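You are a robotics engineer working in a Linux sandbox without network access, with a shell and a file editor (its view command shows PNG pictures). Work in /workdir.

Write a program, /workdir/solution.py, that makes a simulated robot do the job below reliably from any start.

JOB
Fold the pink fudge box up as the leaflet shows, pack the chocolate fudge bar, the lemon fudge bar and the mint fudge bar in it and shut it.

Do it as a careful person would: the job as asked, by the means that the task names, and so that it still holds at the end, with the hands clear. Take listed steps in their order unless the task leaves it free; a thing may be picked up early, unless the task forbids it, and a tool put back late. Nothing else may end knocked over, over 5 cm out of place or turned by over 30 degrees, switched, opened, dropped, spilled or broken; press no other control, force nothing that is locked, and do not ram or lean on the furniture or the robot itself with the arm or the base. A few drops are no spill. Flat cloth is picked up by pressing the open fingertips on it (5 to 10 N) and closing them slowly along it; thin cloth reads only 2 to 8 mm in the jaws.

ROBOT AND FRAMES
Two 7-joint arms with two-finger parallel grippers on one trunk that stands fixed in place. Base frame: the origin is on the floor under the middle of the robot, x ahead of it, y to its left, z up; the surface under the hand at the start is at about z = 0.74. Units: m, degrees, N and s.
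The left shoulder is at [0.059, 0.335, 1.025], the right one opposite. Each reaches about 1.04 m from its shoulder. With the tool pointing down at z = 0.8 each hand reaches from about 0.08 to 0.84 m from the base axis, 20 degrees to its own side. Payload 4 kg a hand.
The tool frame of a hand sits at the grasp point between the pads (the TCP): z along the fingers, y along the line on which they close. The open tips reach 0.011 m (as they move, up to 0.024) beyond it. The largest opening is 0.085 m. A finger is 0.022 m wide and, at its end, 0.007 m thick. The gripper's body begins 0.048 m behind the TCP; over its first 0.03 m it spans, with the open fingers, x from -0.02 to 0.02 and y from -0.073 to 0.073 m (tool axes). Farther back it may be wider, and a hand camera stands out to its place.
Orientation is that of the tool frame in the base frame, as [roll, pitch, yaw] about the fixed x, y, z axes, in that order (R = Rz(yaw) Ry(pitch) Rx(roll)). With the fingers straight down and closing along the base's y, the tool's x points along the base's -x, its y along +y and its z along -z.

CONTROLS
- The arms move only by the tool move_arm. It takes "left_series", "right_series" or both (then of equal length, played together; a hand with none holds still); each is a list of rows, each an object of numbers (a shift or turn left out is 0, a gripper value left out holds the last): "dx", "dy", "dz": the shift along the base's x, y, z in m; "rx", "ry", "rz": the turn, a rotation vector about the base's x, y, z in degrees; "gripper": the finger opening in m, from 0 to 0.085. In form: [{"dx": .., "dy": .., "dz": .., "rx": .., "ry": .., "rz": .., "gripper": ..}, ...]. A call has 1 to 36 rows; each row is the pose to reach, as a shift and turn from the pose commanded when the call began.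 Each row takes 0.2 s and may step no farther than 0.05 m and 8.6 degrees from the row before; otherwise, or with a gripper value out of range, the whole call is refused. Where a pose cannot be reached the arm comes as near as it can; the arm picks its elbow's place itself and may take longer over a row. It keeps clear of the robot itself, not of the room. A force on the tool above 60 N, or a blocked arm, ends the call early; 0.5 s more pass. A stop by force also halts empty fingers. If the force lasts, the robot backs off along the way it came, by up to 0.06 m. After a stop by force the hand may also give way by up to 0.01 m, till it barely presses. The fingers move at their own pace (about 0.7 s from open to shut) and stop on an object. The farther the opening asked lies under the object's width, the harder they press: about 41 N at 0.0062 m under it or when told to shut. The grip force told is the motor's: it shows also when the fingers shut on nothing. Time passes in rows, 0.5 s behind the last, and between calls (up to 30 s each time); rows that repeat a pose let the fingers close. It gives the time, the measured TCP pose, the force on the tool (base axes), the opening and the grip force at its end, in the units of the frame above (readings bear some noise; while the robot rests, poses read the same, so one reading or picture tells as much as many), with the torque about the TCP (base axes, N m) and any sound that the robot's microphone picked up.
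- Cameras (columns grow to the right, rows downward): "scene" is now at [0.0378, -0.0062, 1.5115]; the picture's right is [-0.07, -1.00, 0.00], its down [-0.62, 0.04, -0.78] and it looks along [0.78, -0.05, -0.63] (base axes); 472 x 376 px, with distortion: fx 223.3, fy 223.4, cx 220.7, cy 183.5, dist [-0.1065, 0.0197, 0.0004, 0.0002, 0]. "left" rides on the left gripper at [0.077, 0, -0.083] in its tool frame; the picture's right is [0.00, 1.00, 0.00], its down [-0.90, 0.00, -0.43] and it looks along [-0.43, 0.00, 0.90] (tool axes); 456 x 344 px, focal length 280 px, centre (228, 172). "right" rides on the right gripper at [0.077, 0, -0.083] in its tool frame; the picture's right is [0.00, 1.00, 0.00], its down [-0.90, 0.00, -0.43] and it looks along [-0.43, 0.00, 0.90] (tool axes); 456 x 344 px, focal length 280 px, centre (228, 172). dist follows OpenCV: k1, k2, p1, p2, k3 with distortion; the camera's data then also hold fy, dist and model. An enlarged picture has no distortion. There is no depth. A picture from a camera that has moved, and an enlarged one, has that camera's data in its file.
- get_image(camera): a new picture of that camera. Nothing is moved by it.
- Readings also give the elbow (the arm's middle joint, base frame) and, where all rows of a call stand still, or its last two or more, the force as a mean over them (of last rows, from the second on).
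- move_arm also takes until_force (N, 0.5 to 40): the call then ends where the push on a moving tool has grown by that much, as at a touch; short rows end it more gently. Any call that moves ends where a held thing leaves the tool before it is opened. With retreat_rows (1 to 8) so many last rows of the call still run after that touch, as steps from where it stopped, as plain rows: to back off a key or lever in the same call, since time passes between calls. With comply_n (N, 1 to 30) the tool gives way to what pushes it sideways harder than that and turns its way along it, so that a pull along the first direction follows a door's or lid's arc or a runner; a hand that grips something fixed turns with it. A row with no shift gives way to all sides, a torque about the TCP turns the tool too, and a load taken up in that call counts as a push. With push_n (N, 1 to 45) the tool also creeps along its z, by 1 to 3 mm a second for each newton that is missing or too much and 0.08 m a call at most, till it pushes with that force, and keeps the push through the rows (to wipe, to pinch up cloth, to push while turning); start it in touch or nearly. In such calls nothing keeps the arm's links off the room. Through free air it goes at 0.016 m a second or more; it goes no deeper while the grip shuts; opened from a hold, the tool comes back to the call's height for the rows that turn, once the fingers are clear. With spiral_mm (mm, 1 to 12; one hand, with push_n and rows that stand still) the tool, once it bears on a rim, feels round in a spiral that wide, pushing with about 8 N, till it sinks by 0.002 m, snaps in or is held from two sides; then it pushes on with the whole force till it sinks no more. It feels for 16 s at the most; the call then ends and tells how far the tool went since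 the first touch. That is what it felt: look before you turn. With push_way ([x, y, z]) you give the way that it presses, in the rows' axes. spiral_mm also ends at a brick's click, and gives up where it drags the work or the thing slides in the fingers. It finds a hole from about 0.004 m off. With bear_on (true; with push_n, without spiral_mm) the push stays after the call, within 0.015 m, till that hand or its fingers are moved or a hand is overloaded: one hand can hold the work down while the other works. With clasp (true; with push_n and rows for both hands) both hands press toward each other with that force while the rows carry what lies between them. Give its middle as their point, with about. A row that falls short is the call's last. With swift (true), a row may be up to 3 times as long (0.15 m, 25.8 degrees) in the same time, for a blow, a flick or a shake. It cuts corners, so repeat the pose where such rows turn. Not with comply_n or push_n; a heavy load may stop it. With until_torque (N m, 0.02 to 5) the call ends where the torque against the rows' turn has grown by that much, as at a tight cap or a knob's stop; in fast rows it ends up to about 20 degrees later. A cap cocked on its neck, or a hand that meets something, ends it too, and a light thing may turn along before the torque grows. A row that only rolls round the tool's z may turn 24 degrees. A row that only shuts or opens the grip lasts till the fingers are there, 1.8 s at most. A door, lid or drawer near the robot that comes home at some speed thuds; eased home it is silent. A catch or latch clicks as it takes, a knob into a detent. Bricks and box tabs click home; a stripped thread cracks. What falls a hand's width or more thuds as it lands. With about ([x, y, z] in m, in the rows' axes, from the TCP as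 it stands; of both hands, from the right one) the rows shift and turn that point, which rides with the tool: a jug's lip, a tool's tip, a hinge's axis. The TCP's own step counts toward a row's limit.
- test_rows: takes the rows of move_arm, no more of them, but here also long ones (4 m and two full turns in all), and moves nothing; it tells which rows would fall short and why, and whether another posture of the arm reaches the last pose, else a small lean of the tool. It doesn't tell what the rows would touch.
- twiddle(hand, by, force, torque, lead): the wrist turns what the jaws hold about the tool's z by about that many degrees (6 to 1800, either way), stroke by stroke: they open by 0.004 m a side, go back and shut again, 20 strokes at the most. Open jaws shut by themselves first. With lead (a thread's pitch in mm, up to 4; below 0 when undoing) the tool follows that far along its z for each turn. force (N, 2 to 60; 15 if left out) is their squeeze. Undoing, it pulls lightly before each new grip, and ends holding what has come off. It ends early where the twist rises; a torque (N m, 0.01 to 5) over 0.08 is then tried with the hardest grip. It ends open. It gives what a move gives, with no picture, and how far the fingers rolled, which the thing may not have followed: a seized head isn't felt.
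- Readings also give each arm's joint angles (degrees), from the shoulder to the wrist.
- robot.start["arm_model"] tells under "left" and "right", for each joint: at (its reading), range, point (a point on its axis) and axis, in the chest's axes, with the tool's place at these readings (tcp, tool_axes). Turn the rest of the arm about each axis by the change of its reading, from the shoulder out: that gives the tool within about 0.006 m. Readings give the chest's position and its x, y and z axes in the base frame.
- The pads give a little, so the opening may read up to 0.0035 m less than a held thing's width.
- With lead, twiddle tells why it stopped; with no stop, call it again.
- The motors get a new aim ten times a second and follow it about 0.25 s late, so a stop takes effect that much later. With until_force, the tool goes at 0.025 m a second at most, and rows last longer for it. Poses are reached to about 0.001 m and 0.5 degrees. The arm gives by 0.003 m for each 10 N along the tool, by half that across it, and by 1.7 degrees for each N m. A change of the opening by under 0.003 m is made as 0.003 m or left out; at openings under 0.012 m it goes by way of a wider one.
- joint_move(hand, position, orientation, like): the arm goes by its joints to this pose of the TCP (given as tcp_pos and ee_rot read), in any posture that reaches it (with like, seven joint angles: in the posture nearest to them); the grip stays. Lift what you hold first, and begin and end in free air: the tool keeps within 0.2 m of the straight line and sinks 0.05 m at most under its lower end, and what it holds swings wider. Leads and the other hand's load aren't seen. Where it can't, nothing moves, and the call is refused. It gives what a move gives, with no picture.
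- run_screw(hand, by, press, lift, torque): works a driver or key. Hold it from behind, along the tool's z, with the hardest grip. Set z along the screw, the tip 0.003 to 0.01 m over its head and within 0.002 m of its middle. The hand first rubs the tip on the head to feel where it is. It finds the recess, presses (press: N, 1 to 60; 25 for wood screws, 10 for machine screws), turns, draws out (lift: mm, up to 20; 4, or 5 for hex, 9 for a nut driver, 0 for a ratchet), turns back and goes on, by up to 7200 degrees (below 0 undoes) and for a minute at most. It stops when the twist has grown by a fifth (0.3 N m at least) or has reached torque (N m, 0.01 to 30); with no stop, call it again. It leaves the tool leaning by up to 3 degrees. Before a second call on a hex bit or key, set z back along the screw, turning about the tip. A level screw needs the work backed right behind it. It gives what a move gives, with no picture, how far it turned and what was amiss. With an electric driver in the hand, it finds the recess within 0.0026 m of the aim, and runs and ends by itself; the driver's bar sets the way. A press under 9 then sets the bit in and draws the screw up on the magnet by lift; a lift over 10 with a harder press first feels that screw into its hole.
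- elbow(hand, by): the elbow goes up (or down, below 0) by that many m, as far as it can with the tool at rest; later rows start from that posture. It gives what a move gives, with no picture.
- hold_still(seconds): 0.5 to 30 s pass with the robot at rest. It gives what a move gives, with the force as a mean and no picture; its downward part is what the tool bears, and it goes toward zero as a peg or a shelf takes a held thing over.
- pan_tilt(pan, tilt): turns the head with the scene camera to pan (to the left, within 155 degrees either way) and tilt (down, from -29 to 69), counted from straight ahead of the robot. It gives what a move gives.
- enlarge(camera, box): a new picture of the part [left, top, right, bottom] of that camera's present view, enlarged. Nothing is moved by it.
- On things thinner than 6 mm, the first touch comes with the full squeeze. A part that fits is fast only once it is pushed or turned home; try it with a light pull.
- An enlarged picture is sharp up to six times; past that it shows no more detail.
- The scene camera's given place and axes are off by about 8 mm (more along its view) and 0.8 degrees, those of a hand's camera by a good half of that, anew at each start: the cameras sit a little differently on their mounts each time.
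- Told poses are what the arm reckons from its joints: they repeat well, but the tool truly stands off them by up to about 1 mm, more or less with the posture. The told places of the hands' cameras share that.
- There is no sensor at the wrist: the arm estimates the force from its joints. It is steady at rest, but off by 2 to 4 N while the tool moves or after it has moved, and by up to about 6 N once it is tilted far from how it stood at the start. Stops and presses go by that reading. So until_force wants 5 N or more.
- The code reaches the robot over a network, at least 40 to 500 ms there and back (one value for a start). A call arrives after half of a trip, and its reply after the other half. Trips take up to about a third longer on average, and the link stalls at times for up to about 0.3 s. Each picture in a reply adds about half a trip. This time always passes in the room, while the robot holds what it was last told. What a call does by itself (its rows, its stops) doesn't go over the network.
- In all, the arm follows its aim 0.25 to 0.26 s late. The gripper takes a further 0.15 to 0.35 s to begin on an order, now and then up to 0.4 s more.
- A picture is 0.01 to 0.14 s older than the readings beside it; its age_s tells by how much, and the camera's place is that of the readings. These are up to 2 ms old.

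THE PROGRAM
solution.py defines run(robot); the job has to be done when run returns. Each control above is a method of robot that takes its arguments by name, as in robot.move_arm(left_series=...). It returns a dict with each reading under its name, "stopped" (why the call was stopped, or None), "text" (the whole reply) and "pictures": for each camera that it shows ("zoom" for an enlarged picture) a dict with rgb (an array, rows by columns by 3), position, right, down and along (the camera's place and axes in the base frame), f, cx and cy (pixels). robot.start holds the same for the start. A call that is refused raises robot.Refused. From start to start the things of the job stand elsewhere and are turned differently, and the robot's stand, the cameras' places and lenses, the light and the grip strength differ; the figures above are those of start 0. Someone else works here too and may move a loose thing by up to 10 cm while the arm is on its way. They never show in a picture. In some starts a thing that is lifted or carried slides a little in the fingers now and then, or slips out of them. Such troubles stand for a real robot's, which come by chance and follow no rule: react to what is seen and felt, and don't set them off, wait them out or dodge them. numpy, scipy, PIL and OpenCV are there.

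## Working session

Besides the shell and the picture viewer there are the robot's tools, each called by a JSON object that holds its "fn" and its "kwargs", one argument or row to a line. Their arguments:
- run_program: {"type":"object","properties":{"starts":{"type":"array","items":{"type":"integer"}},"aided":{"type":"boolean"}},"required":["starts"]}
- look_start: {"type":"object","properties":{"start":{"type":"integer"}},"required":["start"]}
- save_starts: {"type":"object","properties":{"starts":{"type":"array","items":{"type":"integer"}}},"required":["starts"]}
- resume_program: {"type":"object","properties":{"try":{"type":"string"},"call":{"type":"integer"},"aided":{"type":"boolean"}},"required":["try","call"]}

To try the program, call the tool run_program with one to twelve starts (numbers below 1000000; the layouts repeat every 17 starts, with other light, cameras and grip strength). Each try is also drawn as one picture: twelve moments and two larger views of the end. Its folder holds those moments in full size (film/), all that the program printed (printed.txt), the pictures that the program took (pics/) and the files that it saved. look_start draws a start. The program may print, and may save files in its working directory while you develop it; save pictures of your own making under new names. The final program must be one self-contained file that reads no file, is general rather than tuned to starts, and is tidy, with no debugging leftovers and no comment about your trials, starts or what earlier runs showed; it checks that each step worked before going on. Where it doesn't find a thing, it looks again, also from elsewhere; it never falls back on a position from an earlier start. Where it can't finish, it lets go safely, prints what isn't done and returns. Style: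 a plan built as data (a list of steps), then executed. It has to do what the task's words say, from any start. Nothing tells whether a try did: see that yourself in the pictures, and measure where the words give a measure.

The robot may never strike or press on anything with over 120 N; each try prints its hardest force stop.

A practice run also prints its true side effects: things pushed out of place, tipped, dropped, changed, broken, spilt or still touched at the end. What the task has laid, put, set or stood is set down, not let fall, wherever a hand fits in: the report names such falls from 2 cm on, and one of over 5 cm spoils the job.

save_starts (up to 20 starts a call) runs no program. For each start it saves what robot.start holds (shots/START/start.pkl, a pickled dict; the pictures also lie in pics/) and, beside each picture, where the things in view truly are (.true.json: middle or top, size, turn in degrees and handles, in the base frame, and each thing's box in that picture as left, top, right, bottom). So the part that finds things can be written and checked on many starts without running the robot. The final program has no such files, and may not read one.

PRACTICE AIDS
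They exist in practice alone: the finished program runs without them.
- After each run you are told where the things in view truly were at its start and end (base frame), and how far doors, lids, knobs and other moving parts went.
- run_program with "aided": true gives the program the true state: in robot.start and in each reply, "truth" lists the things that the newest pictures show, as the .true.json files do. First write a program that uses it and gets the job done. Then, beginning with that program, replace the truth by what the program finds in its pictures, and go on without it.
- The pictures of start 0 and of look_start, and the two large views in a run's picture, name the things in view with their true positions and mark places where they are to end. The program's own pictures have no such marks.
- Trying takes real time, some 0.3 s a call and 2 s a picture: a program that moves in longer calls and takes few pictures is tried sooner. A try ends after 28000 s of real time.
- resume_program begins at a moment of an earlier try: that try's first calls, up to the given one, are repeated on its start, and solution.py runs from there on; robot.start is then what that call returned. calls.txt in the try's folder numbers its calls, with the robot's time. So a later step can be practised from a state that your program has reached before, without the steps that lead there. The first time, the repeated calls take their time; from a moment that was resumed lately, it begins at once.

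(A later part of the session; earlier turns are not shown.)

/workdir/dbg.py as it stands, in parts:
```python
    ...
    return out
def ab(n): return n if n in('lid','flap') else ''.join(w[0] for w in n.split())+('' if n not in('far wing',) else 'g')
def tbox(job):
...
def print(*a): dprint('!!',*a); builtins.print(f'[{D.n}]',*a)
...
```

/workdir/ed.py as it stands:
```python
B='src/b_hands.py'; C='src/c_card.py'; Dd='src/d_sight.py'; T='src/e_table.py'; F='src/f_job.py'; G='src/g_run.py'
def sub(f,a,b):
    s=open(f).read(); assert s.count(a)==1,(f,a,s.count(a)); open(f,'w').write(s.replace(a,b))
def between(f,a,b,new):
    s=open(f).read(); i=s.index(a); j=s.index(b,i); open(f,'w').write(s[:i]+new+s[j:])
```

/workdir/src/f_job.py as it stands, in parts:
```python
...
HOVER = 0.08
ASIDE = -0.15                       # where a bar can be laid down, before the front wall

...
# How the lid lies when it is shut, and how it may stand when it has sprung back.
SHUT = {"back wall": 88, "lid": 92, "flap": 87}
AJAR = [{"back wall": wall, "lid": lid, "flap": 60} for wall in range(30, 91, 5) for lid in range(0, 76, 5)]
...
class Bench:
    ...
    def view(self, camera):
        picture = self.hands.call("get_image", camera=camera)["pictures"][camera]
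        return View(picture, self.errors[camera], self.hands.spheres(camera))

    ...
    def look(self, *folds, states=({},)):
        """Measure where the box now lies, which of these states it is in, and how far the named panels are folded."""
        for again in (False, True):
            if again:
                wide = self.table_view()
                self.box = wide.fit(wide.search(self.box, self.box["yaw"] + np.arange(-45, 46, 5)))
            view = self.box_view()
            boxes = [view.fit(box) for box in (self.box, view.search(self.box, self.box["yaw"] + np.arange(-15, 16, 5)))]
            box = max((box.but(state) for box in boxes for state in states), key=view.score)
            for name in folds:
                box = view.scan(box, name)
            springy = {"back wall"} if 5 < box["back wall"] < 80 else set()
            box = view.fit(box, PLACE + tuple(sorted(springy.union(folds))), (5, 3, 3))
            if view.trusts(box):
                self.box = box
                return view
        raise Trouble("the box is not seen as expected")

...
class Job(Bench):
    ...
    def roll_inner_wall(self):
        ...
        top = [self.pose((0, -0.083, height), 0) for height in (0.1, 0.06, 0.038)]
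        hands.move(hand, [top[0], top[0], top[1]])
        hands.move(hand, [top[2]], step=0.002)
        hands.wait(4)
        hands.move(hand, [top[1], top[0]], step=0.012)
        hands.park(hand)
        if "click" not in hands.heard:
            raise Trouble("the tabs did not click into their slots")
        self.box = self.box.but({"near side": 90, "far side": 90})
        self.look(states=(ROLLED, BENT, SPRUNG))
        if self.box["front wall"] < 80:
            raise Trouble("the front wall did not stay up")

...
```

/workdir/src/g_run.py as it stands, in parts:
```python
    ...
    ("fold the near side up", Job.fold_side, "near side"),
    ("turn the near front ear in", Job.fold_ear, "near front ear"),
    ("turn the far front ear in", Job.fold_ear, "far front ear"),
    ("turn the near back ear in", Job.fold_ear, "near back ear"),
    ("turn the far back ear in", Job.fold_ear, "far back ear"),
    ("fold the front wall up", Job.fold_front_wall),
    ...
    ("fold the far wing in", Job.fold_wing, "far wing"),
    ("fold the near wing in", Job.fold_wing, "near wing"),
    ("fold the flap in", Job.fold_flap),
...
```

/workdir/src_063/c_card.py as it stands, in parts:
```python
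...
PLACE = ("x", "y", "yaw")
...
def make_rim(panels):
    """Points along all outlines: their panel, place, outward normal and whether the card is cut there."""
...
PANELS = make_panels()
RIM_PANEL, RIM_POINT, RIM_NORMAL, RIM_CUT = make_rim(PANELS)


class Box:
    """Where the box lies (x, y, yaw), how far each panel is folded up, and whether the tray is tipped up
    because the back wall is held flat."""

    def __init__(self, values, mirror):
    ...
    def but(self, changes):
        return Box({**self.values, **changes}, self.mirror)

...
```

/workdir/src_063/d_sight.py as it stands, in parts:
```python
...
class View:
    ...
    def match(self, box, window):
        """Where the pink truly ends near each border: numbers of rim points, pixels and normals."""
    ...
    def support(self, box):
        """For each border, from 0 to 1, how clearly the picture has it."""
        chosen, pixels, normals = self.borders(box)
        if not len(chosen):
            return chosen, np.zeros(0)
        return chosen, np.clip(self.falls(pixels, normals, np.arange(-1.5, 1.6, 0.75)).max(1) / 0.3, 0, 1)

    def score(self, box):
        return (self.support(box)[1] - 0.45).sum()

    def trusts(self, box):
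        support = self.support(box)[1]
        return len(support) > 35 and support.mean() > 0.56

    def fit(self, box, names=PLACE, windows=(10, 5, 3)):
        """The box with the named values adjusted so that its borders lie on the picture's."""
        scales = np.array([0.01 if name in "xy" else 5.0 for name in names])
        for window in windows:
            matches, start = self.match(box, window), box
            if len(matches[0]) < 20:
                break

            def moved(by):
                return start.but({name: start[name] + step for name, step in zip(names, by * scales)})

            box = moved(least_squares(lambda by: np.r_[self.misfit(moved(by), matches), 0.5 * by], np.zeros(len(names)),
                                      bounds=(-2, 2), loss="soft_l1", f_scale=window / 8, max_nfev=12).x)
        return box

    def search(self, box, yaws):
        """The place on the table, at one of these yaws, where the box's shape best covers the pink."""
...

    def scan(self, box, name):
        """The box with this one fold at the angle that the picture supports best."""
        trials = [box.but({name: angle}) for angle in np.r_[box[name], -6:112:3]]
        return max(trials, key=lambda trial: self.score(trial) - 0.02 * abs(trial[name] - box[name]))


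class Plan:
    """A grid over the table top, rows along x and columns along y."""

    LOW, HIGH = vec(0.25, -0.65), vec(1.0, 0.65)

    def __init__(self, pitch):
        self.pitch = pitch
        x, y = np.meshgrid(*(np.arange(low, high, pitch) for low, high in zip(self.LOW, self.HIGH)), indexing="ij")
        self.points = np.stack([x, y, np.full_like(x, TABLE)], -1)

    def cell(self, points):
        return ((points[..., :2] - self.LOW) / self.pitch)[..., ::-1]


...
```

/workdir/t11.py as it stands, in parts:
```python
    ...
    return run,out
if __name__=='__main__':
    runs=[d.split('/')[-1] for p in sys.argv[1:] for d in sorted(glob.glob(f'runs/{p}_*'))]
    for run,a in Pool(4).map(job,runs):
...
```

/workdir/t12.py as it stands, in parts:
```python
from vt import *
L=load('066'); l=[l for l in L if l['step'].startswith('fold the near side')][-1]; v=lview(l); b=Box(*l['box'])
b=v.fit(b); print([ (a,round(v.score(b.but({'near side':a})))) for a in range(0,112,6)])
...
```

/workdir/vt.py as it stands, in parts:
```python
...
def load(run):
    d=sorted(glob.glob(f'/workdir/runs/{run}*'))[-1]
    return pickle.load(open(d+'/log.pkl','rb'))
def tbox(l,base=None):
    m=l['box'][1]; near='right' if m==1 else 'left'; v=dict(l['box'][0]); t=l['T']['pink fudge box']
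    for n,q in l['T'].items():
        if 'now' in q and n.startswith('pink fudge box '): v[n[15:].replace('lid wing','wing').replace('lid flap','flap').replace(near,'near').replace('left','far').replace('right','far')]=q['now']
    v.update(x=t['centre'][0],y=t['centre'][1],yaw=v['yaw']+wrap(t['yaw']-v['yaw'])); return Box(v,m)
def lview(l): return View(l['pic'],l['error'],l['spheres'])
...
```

View /workdir/v/m.png

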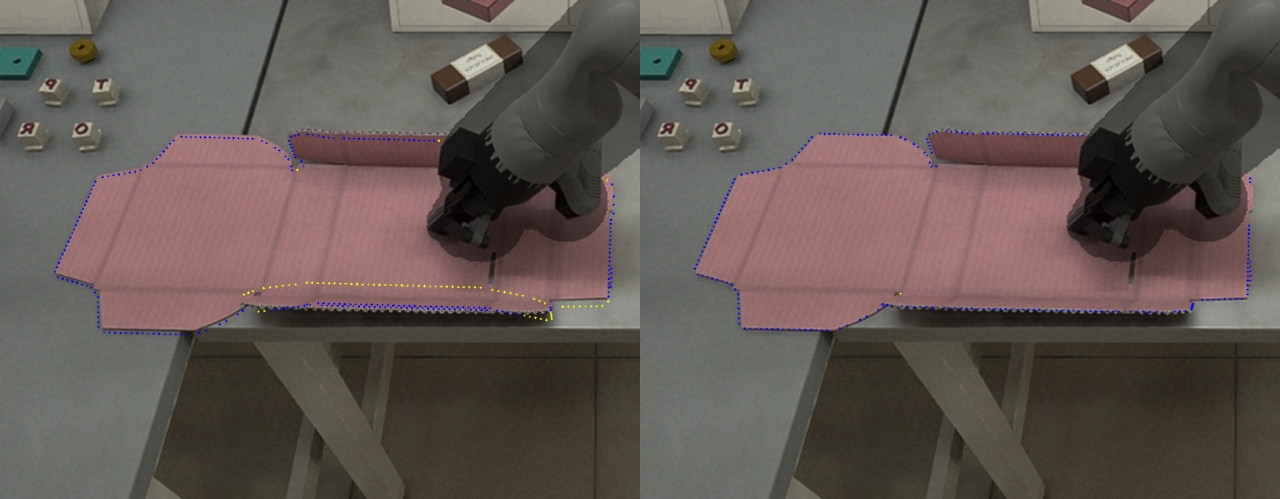

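```bash
cd /workdir && python3 - <<'E'
from ed import *
sub(C,'''RIM_PANEL, RIM_POINT, RIM_NORMAL, RIM_CUT = make_rim(PANELS)
''','''RIM_PANEL, RIM_POINT, RIM_NORMAL, RIM_CUT = make_rim(PANELS)


def hangs_on(name, folds):
    """Whether this panel moves with one of these folds."""
    return name is not None and (name in folds or hangs_on(PANELS[name].parent, folds))
''')
sub(Dd,'''    def fit(self, box, names=PLACE, windows=(10, 5, 3)):
        """The box with the named values adjusted so that its borders lie on the picture's."""
        scales = np.array([0.01 if name in "xy" else 5.0 for name in names])
        for window in windows:
            matches, start = self.match(box, window), box
''','''    def fit(self, box, names=PLACE, windows=(10, 5, 3), unsure=()):
        """The box with the named values adjusted so that its borders, but for those of the unsure folds, lie on the picture's."""
        scales = np.array([0.01 if name in "xy" else 5.0 for name in names])
        sure = np.array([not hangs_on(name, unsure) for name in PANELS])[RIM_PANEL]
        for window in windows:
            matches, start = self.match(box, window), box
            matches = [column[sure[matches[0]]] for column in matches]
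''')
between(Dd,"    def scan(self","class Plan:",'''    def measure(self, box, folds, states):
        """The box as it is seen: its place, the best of these states, and the angles of the named folds."""
        unsure = set(folds).union(*states)
        boxes = [self.fit(start, unsure=unsure) for start in (box, self.search(box, box["yaw"] + np.arange(-15, 16, 5)))]
        trials = [box.but(state) for box in boxes for state in states]
        for name in folds:
            trials += [trial.but({name: angle}) for trial in boxes for angle in range(-6, 112, 3)]
        best = max(trials, key=lambda trial: self.score(trial) - sum(0.02 * abs(trial[name] - box[name]) for name in folds))
        springy = {"back wall"} if 5 < best["back wall"] < 80 else set()
        return self.fit(best, PLACE + tuple(sorted(springy.union(folds))), (5, 3, 3))


''')
between(F,"            boxes = [view.fit(box) for box in","            if view.trusts(box):","            box = view.measure(self.box, folds, states)\n")
E
cat > t15.py <<'E'
from vt import *
from multiprocessing import Pool
U={'far side':86,'near side':86,'near front ear':90,'far front ear':90,'near back ear':90,'far back ear':90,'front wall':39,'back wall':27,'far wing':93,'near wing':93,'flap':56}
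def job(run):
    L=load(run); out=[]
    for name,u in U.items():
        ls=[l for l in L if l['step'].startswith(('fold the '+name,'turn the '+name))]
        if not ls: continue
        first=L.index(ls[0]); b=ls[-2] if len(ls)>1 else L[first-1]
        for l in (b,ls[-1]):
            v=lview(l); t=tbox(l); s=Box(*ls[-1]['box']).but({k:l['box'][0][k] for k in PLACE}).but({name:u})
            m=v.measure(s,(name,),({},)); out.append((name,round(t[name]),round(m[name]),round(v.support(m)[1].mean(),2)))
    return run,out
if __name__=='__main__':
    runs=[d.split('/')[-1] for p in sys.argv[1:] for d in sorted(glob.glob(f'runs/{p}_*'))]
    for run,a in Pool(4).map(job,runs): print(run,len(a),min(x[3] for x in a),[x for x in a if abs(x[1]-x[2])>7])
E
time python3 t15.py 066 063 061
```

```text
066_start41 14 0.62 [('near back ear', 0, 75, 0.65), ('near back ear', -2, 75, 0.66)]
063_start19 22 0.86 [('near back ear', -12, 90, 0.87)]
063_start20 22 0.87 [('near front ear', -15, 51, 0.92), ('near back ear', -15, 105, 0.9), ('far wing', 0, 67, 0.97)]
063_start24 22 0.85 []
063_start29 22 0.87 [('near back ear', -12, 90, 0.87), ('far wing', 0, 77, 0.96)]
063_start30 22 0.8 [('near back ear', -11, 90, 0.82)]
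063_start31 22 0.83 [('near back ear', -13, 90, 0.83), ('far wing', 0, 77, 0.95)]
063_start32 22 0.89 [('near back ear', -13, 90, 0.92)]
063_start33 22 0.85 [('near back ear', -12, 90, 0.85)]
063_start38 22 0.87 [('near back ear', -12, 90, 0.92), ('far wing', 0, 77, 0.96)]
063_start40 22 0.83 []
061_start26 22 0.82 [('near back ear', -13, 90, 0.83), ('far wing', 0, 72, 0.93)]
061_start27 22 0.86 []
real	1m46.884s
user	3m19.834s
sys	0m0.791s
```

```bash
cd /workdir && ls && wc -l src/*.py && cat build.py && cat x4.py
```

```text
__pycache__
build.py
dbg.py
dev.py
ed.py
final_063.py
lay.py
lib.py
mont.py
pics
plan.py
rect.py
runs
sh2.sh
shots
show.sh
solution.py
src
src_059
src_063
start0
t1.py
t10.py
t11.py
t12.py
t13.py
t14.py
t15.py
t2.py
t3.py
t4.py
t5.py
t6.py
t7.py
t8.py
t9.py
v
vt.py
x1.py
x2.py
x3.py
x4.py
   50 src/a_base.py
  224 src/b_hands.py
  141 src/c_card.py
  195 src/d_sight.py
  110 src/e_table.py
  663 src/f_job.py
   54 src/g_run.py
 1437 total
import sys,glob
# build.py final | build.py [soft] [last=N] [resume=RUN:STEP] [att=N]
s=''.join(open(f).read() for f in sorted(glob.glob('/workdir/src/*.py')))
a=dict((x.split('=')+[1])[:2] for x in sys.argv[1:])
if 'final' not in a:
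    r=a.get('resume'); r=r and (r.split(':')[0],int(r.split(':')[1]))
    s+=f"\nSOFT={'soft' in a}; LAST={a.get('last')}; RESUME={r}; ATTEMPTS={a.get('att',5)}\n"+open('/workdir/dbg.py').read()
    if 'extra' in a: s+=open(a['extra']).read()
    if r:
        import pickle
        for f in glob.glob(f'/workdir/runs/{r[0]}*/states.pkl'): print(f,pickle.load(open(f,'rb')).get(r[1],{}).get('n'))
open('/workdir/solution.py','w').write(s)

SAB={'near side':90,'far wing':75,'flap':50}
_sw=Job.sweep
def sw(self,hand,name,along,length,most,*a):
    _sw(self,hand,name,along,length,SAB.pop(name,most),*a)
Job.sweep=sw
_mv=Hands.move; S={'roll':0,'shut':0}
def mv(self,hand,path,step=0.04,**o):
    if D.step.startswith('roll'):
        if S['roll']==0 and step==0.004: S['roll']=1; _mv(self,hand,path,step,**o); raise Trouble('sabotage 1')
        if S['roll']==1 and step==0.002: S['roll']=2; raise Trouble('sabotage 2')
    if D.step.startswith('shut') and S['shut']==0 and step==0.01 and len(path)==3: S['shut']=1; raise Trouble('sabotage 3')
    return _mv(self,hand,path,step,**o)
Hands.move=mv
```

```bash
cd /workdir && cat src/a_base.py src/b_hands.py
```

```text
"""Fold the pink fudge box as its leaflet shows, pack the three fudge bars in it and shut it.

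Box frame: the origin lies on the table under the middle of the box's floor, x points to the side
wall that is nearer to the robot, y from the front wall to the lid, z up. The "front" hand is the
one on the front wall's side of the box, the "back" hand the one on the lid's side.
Lengths are in m, angles in degrees, forces in N.
"""
import re
from collections import namedtuple
from functools import partial

import cv2
import numpy as np
from scipy.optimize import least_squares, minimize
from scipy.spatial.transform import Rotation

X, Y, Z = np.eye(3)


class Trouble(Exception):
    """A step could not be carried out as planned."""


def sin(angle):
    return np.sin(np.radians(angle))


def cos(angle):
    return np.cos(np.radians(angle))


def vec(*parts):
    return np.array(parts, float)


def unit(v):
    return np.asarray(v, float) / np.linalg.norm(v)


def turn(axis, angle):
    return Rotation.from_rotvec(np.radians(angle) * np.asarray(axis, float)).as_matrix()


def wrap(angle, period=360):
    return (angle + period / 2) % period - period / 2


def span(first, last, step):
    """Evenly spaced values from first to last, at most step apart."""
    return np.linspace(first, last, int(np.ceil(abs(last - first) / step)) + 1)


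# ------------------------------------------------------------------ moving the hands

Pose = namedtuple("Pose", "at axes grip")
SIDE = {"left": 1, "right": -1}
DOWN = np.diag([1.0, -1.0, -1.0])   # fingers down, hand camera ahead
HALF_FINGER = 0.011
WRIST = 0.31                        # from the TCP back to the wrist's bend
REACH = 0.72                        # from the shoulder to the wrist's bend
CLEAR = 0.91                        # a TCP height above all that stands on the table
REST = [-33, 25, 0, 85, 0, 72, 33]  # the joint angles of an easy posture, far from all limits


def fingertips(grip):
    """How far the fingertips reach beyond the TCP at this opening."""
    return 0.011 + 0.922 * (np.sqrt(0.05715 ** 2 - (grip / 2 - 0.0049) ** 2) - 0.04304)


def tool_axes(along, camera):
    z = unit(along)
    x = unit(camera - z * (z @ camera))
    return np.c_[x, np.cross(z, x), z]


def lean_and_roll(axes):
    """An orientation as a lean from straight down (rotation vector) and a roll from DOWN."""
    pivot = np.cross(-Z, axes[:, 2])
    lean = pivot / max(np.linalg.norm(pivot), 1e-9) * np.degrees(np.arccos(np.clip(-axes[2, 2], -1, 1)))
    upright = turn(lean, -1) @ axes
    return lean, np.degrees(np.arctan2(upright[1, 0], upright[0, 0]))


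def shifted(pose, by):
    return pose._replace(at=pose.at + by)


def spin(start, end):
    return Rotation.from_matrix(end.axes @ start.axes.T).as_rotvec(degrees=True)


def blend(start, end, part):
    return Pose(start.at + (end.at - start.at) * part, turn(spin(start, end), part) @ start.axes, end.grip)


def finger_spheres(pose):
    """Spheres (centre, radius) round both fingers and their links."""
    at, axes, grip = pose
    finger = [(grip / 2 + 0.003, 0.012, 0.015), (grip / 2 + 0.005, -0.005, 0.017), (grip / 2 + 0.01, -0.022, 0.02),
              (grip / 4 + 0.035, -0.038, 0.024)]
    return [(at + axes @ vec(0, side * y, z), radius) for y, z, radius in finger for side in (1, -1)]


def body_spheres(pose):
    """Spheres round the gripper's body and its camera."""
    places = (0, 0.035, -0.07), (0, -0.035, -0.07), (0.04, 0, -0.095), (0.075, 0, -0.095)
    return [(pose.at + pose.axes @ place, 0.04) for place in places]


class Hands:
    """Moves the two hands along lists of poses and keeps the latest readings."""

    def __init__(self, robot):
        self.robot, self.reading = robot, robot.start
        self.heard = ""
        self.aim = {h: self.pose(h) for h in SIDE}
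        self.bearing = set()
        self.shoulder = {h: self.joints(h)[1] for h in SIDE}

    def call(self, control, **args):
        reply = getattr(self.robot, control)(**args)
        if "left_tcp_pos" in reply:
            self.reading = reply
        self.heard += " ".join(re.findall(r"heard:.*", reply["text"]))
        return reply

    def wait(self, seconds):
        self.call("hold_still", seconds=seconds)

    def pose(self, hand):
        axes = Rotation.from_euler("xyz", self.reading[hand + "_ee_rot"], degrees=True).as_matrix()
        return Pose(vec(*self.reading[hand + "_tcp_pos"]), axes, self.reading[hand + "_grip_width"])

    def tip(self, hand):
        pose = self.pose(hand)
        return pose.at + pose.axes[:, 2] * fingertips(pose.grip)

    def holds(self, hand):
        return self.reading[hand + "_grip_force"] > 3 and self.reading[hand + "_grip_width"] > 0.001

    def joints(self, hand):
        """A point on each of the arm's joint axes, as the arm now stands."""
        model = self.robot.start["arm_model"][hand]
        axes, origin = np.array(self.reading["chest axes"]).T, vec(*self.reading["chest position"])
        points = []
        for point, axis, then, now in zip(model["point"], model["axis"], model["at"],
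                                          self.reading[hand + "_joint angles"]):
            points.append(origin + axes @ point)
            axes = axes @ turn(unit(axis), now - then)
            origin = points[-1] - axes @ point
        return points

    def spheres(self, camera):
        """Spheres (centre, radius) round the parts of both arms that may block this camera's view."""
        spheres = []
        for hand in SIDE:
            pose, joints = self.pose(hand), self.joints(hand)
            spheres += finger_spheres(pose)
            if hand != camera:
                line = [pose.at - back * pose.axes[:, 2] for back in (0.11, WRIST)] + [joints[3], joints[1]]
                spheres += body_spheres(pose)
                spheres += [(a + (b - a) * part, 0.06) for a, b in zip(line, line[1:]) for part in span(0, 1, 0.125)]
        return spheres

    def stretch(self, hand, pose):
        """The distance from shoulder to wrist that a pose takes."""
        return np.linalg.norm(pose.at - WRIST * pose.axes[:, 2] - self.shoulder[hand])

    def settle(self, hand):
        """Count further moves from where the hand truly is."""
        self.aim[hand] = self.pose(hand)._replace(grip=self.aim[hand].grip)

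    def move(self, hand, path, step=0.04, **options):
        return self.move_together([{hand: pose} for pose in path], step, **options)

    def move_together(self, goals, step=0.04, **options):
        """Go through the goals ({hand: pose}) in rows of at most step; tells whether a touch ended the move."""
        rows, moving = self.fill_in(goals, step), list(goals[0])
        while rows:
            batch = rows[:36]
            series = {hand + "_series": [self.row(hand, row[hand]) for row in batch] for hand in moving}
            squeezed = {hand: self.aim[hand].grip for hand in moving if self.holds(hand)}
            reply = self.call("move_arm", **series, **options)
            self.aim.update(batch[-1])
            stopped = reply["stopped"] or ""
            short = re.search("out of reach|short by", reply["text"]) and max(map(self.lag, moving)) > 0.01
            if stopped or short or "push_n" in options:
                for hand in moving:
                    self.settle(hand)
            if "held thing" in stopped:
                done = int(re.search(r"row (\d+)", stopped).group(1))
                if any(batch[done - 1][hand].grip == grip and not self.holds(hand) for hand, grip in squeezed.items()):
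                    raise Trouble("what the fingers held slipped out")
                rows = self.fill_in(rows[min(done, len(rows) - 1):], step)
            elif stopped and "until_force" in options:
                return True
            elif stopped or short:
                raise Trouble(stopped or "a pose was out of reach")
            else:
                rows = rows[36:]
        return False

    def fill_in(self, goals, step):
        rows, last = [], self.aim
        for goal in goals:
            count = max(max(np.linalg.norm(pose.at - last[hand].at) / step, np.linalg.norm(spin(last[hand], pose)) / 8)
                        for hand, pose in goal.items())
            count = max(int(np.ceil(count - 1e-6)), 1)
            rows += [{hand: blend(last[hand], pose, k / count) for hand, pose in goal.items()} for k in range(1, count + 1)]
            last = goal
        return rows

    def lag(self, hand):
        return np.linalg.norm(self.pose(hand).at - self.aim[hand].at)

    def row(self, hand, pose):
        aim = self.aim[hand]
        values = [*(pose.at - aim.at), *spin(aim, pose), np.clip(pose.grip, 0, 0.085)]
        return dict(zip(("dx", "dy", "dz", "rx", "ry", "rz", "gripper"), map(float, values)))

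    def travel(self, hand, pose):
        """Go straight to a pose in free air, rolling the way that keeps the last joint in its range."""
        start = self.aim[hand]
        (lean0, roll0), (lean1, roll1) = lean_and_roll(start.axes), lean_and_roll(pose.axes)
        if abs(roll0) > 150:
            joint = self.reading[hand + "_joint angles"][6]
            roll0 = wrap(roll0 - 180) - 180 * SIDE[hand] * np.sign(joint)
        count = int(np.ceil(max(np.linalg.norm(pose.at - start.at) / 0.04,
                                (np.linalg.norm(lean1 - lean0) + abs(roll1 - roll0)) / 8, 1)))
        path = [Pose(start.at + (pose.at - start.at) * k,
                     turn(lean0 + (lean1 - lean0) * k, 1) @ turn(Z, roll0 + (roll1 - roll0) * k) @ DOWN, pose.grip)
                for k in np.arange(1, count + 1) / count]
        self.move(hand, path + [pose] * 2)
        self.settle(hand)

    def in_reach(self, hand, pose):
        """The pose, drawn in toward the shoulder if it is out of reach."""
        inward = unit((self.shoulder[hand] - pose.at) * [1, 1, 0])
        return shifted(pose, 1.2 * max(self.stretch(hand, pose) - REACH, 0) * inward)

    def above(self, hand, pose):
        return self.in_reach(hand, shifted(pose, max(CLEAR - pose.at[2], 0) * Z))

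    def come_down_to(self, hand, pose):
        if np.linalg.norm((pose.at - self.aim[hand].at)[:2]) > 0.03 or np.linalg.norm(spin(self.aim[hand], pose)) > 20:
            self.rise(hand)
            self.travel(hand, self.above(hand, pose))
        self.move(hand, [pose] * 2)

    def rise(self, hand):
        aim = self.aim[hand]
        if hand in self.bearing:
            self.bearing.remove(hand)
            self.move(hand, [shifted(aim, 0.03 * Z)], step=0.006)
            self.move(hand, [shifted(aim, 0.08 * Z)] * 3)
            self.settle(hand)
        if self.aim[hand].at[2] < CLEAR - 0.005:
            self.move(hand, [self.above(hand, self.aim[hand])])

    def bear(self, hand, force):
        """Press straight down and keep pressing while the other hand works."""
        self.bearing.add(hand)
        self.move(hand, [self.aim[hand]] * 8, push_n=force, push_way=[0, 0, -1], bear_on=True)

    def park(self, hand):
        """Take the hand out to its own side, clear of the work and of the view, and into an easy posture."""
        home = Pose(vec(0.47, SIDE[hand] * 0.58, 1.0), DOWN, self.aim[hand].grip)
        if np.linalg.norm(self.aim[hand].at - home.at) < 0.01:
            return
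        self.rise(hand)
        self.travel(hand, home)
        if np.abs(vec(*self.reading[hand + "_joint angles"]) - REST).max() > 50:
            self.call("joint_move", hand=hand, position=home.at.tolist(), orientation=[180, 0, 0], like=REST)
            self.settle(hand)
```

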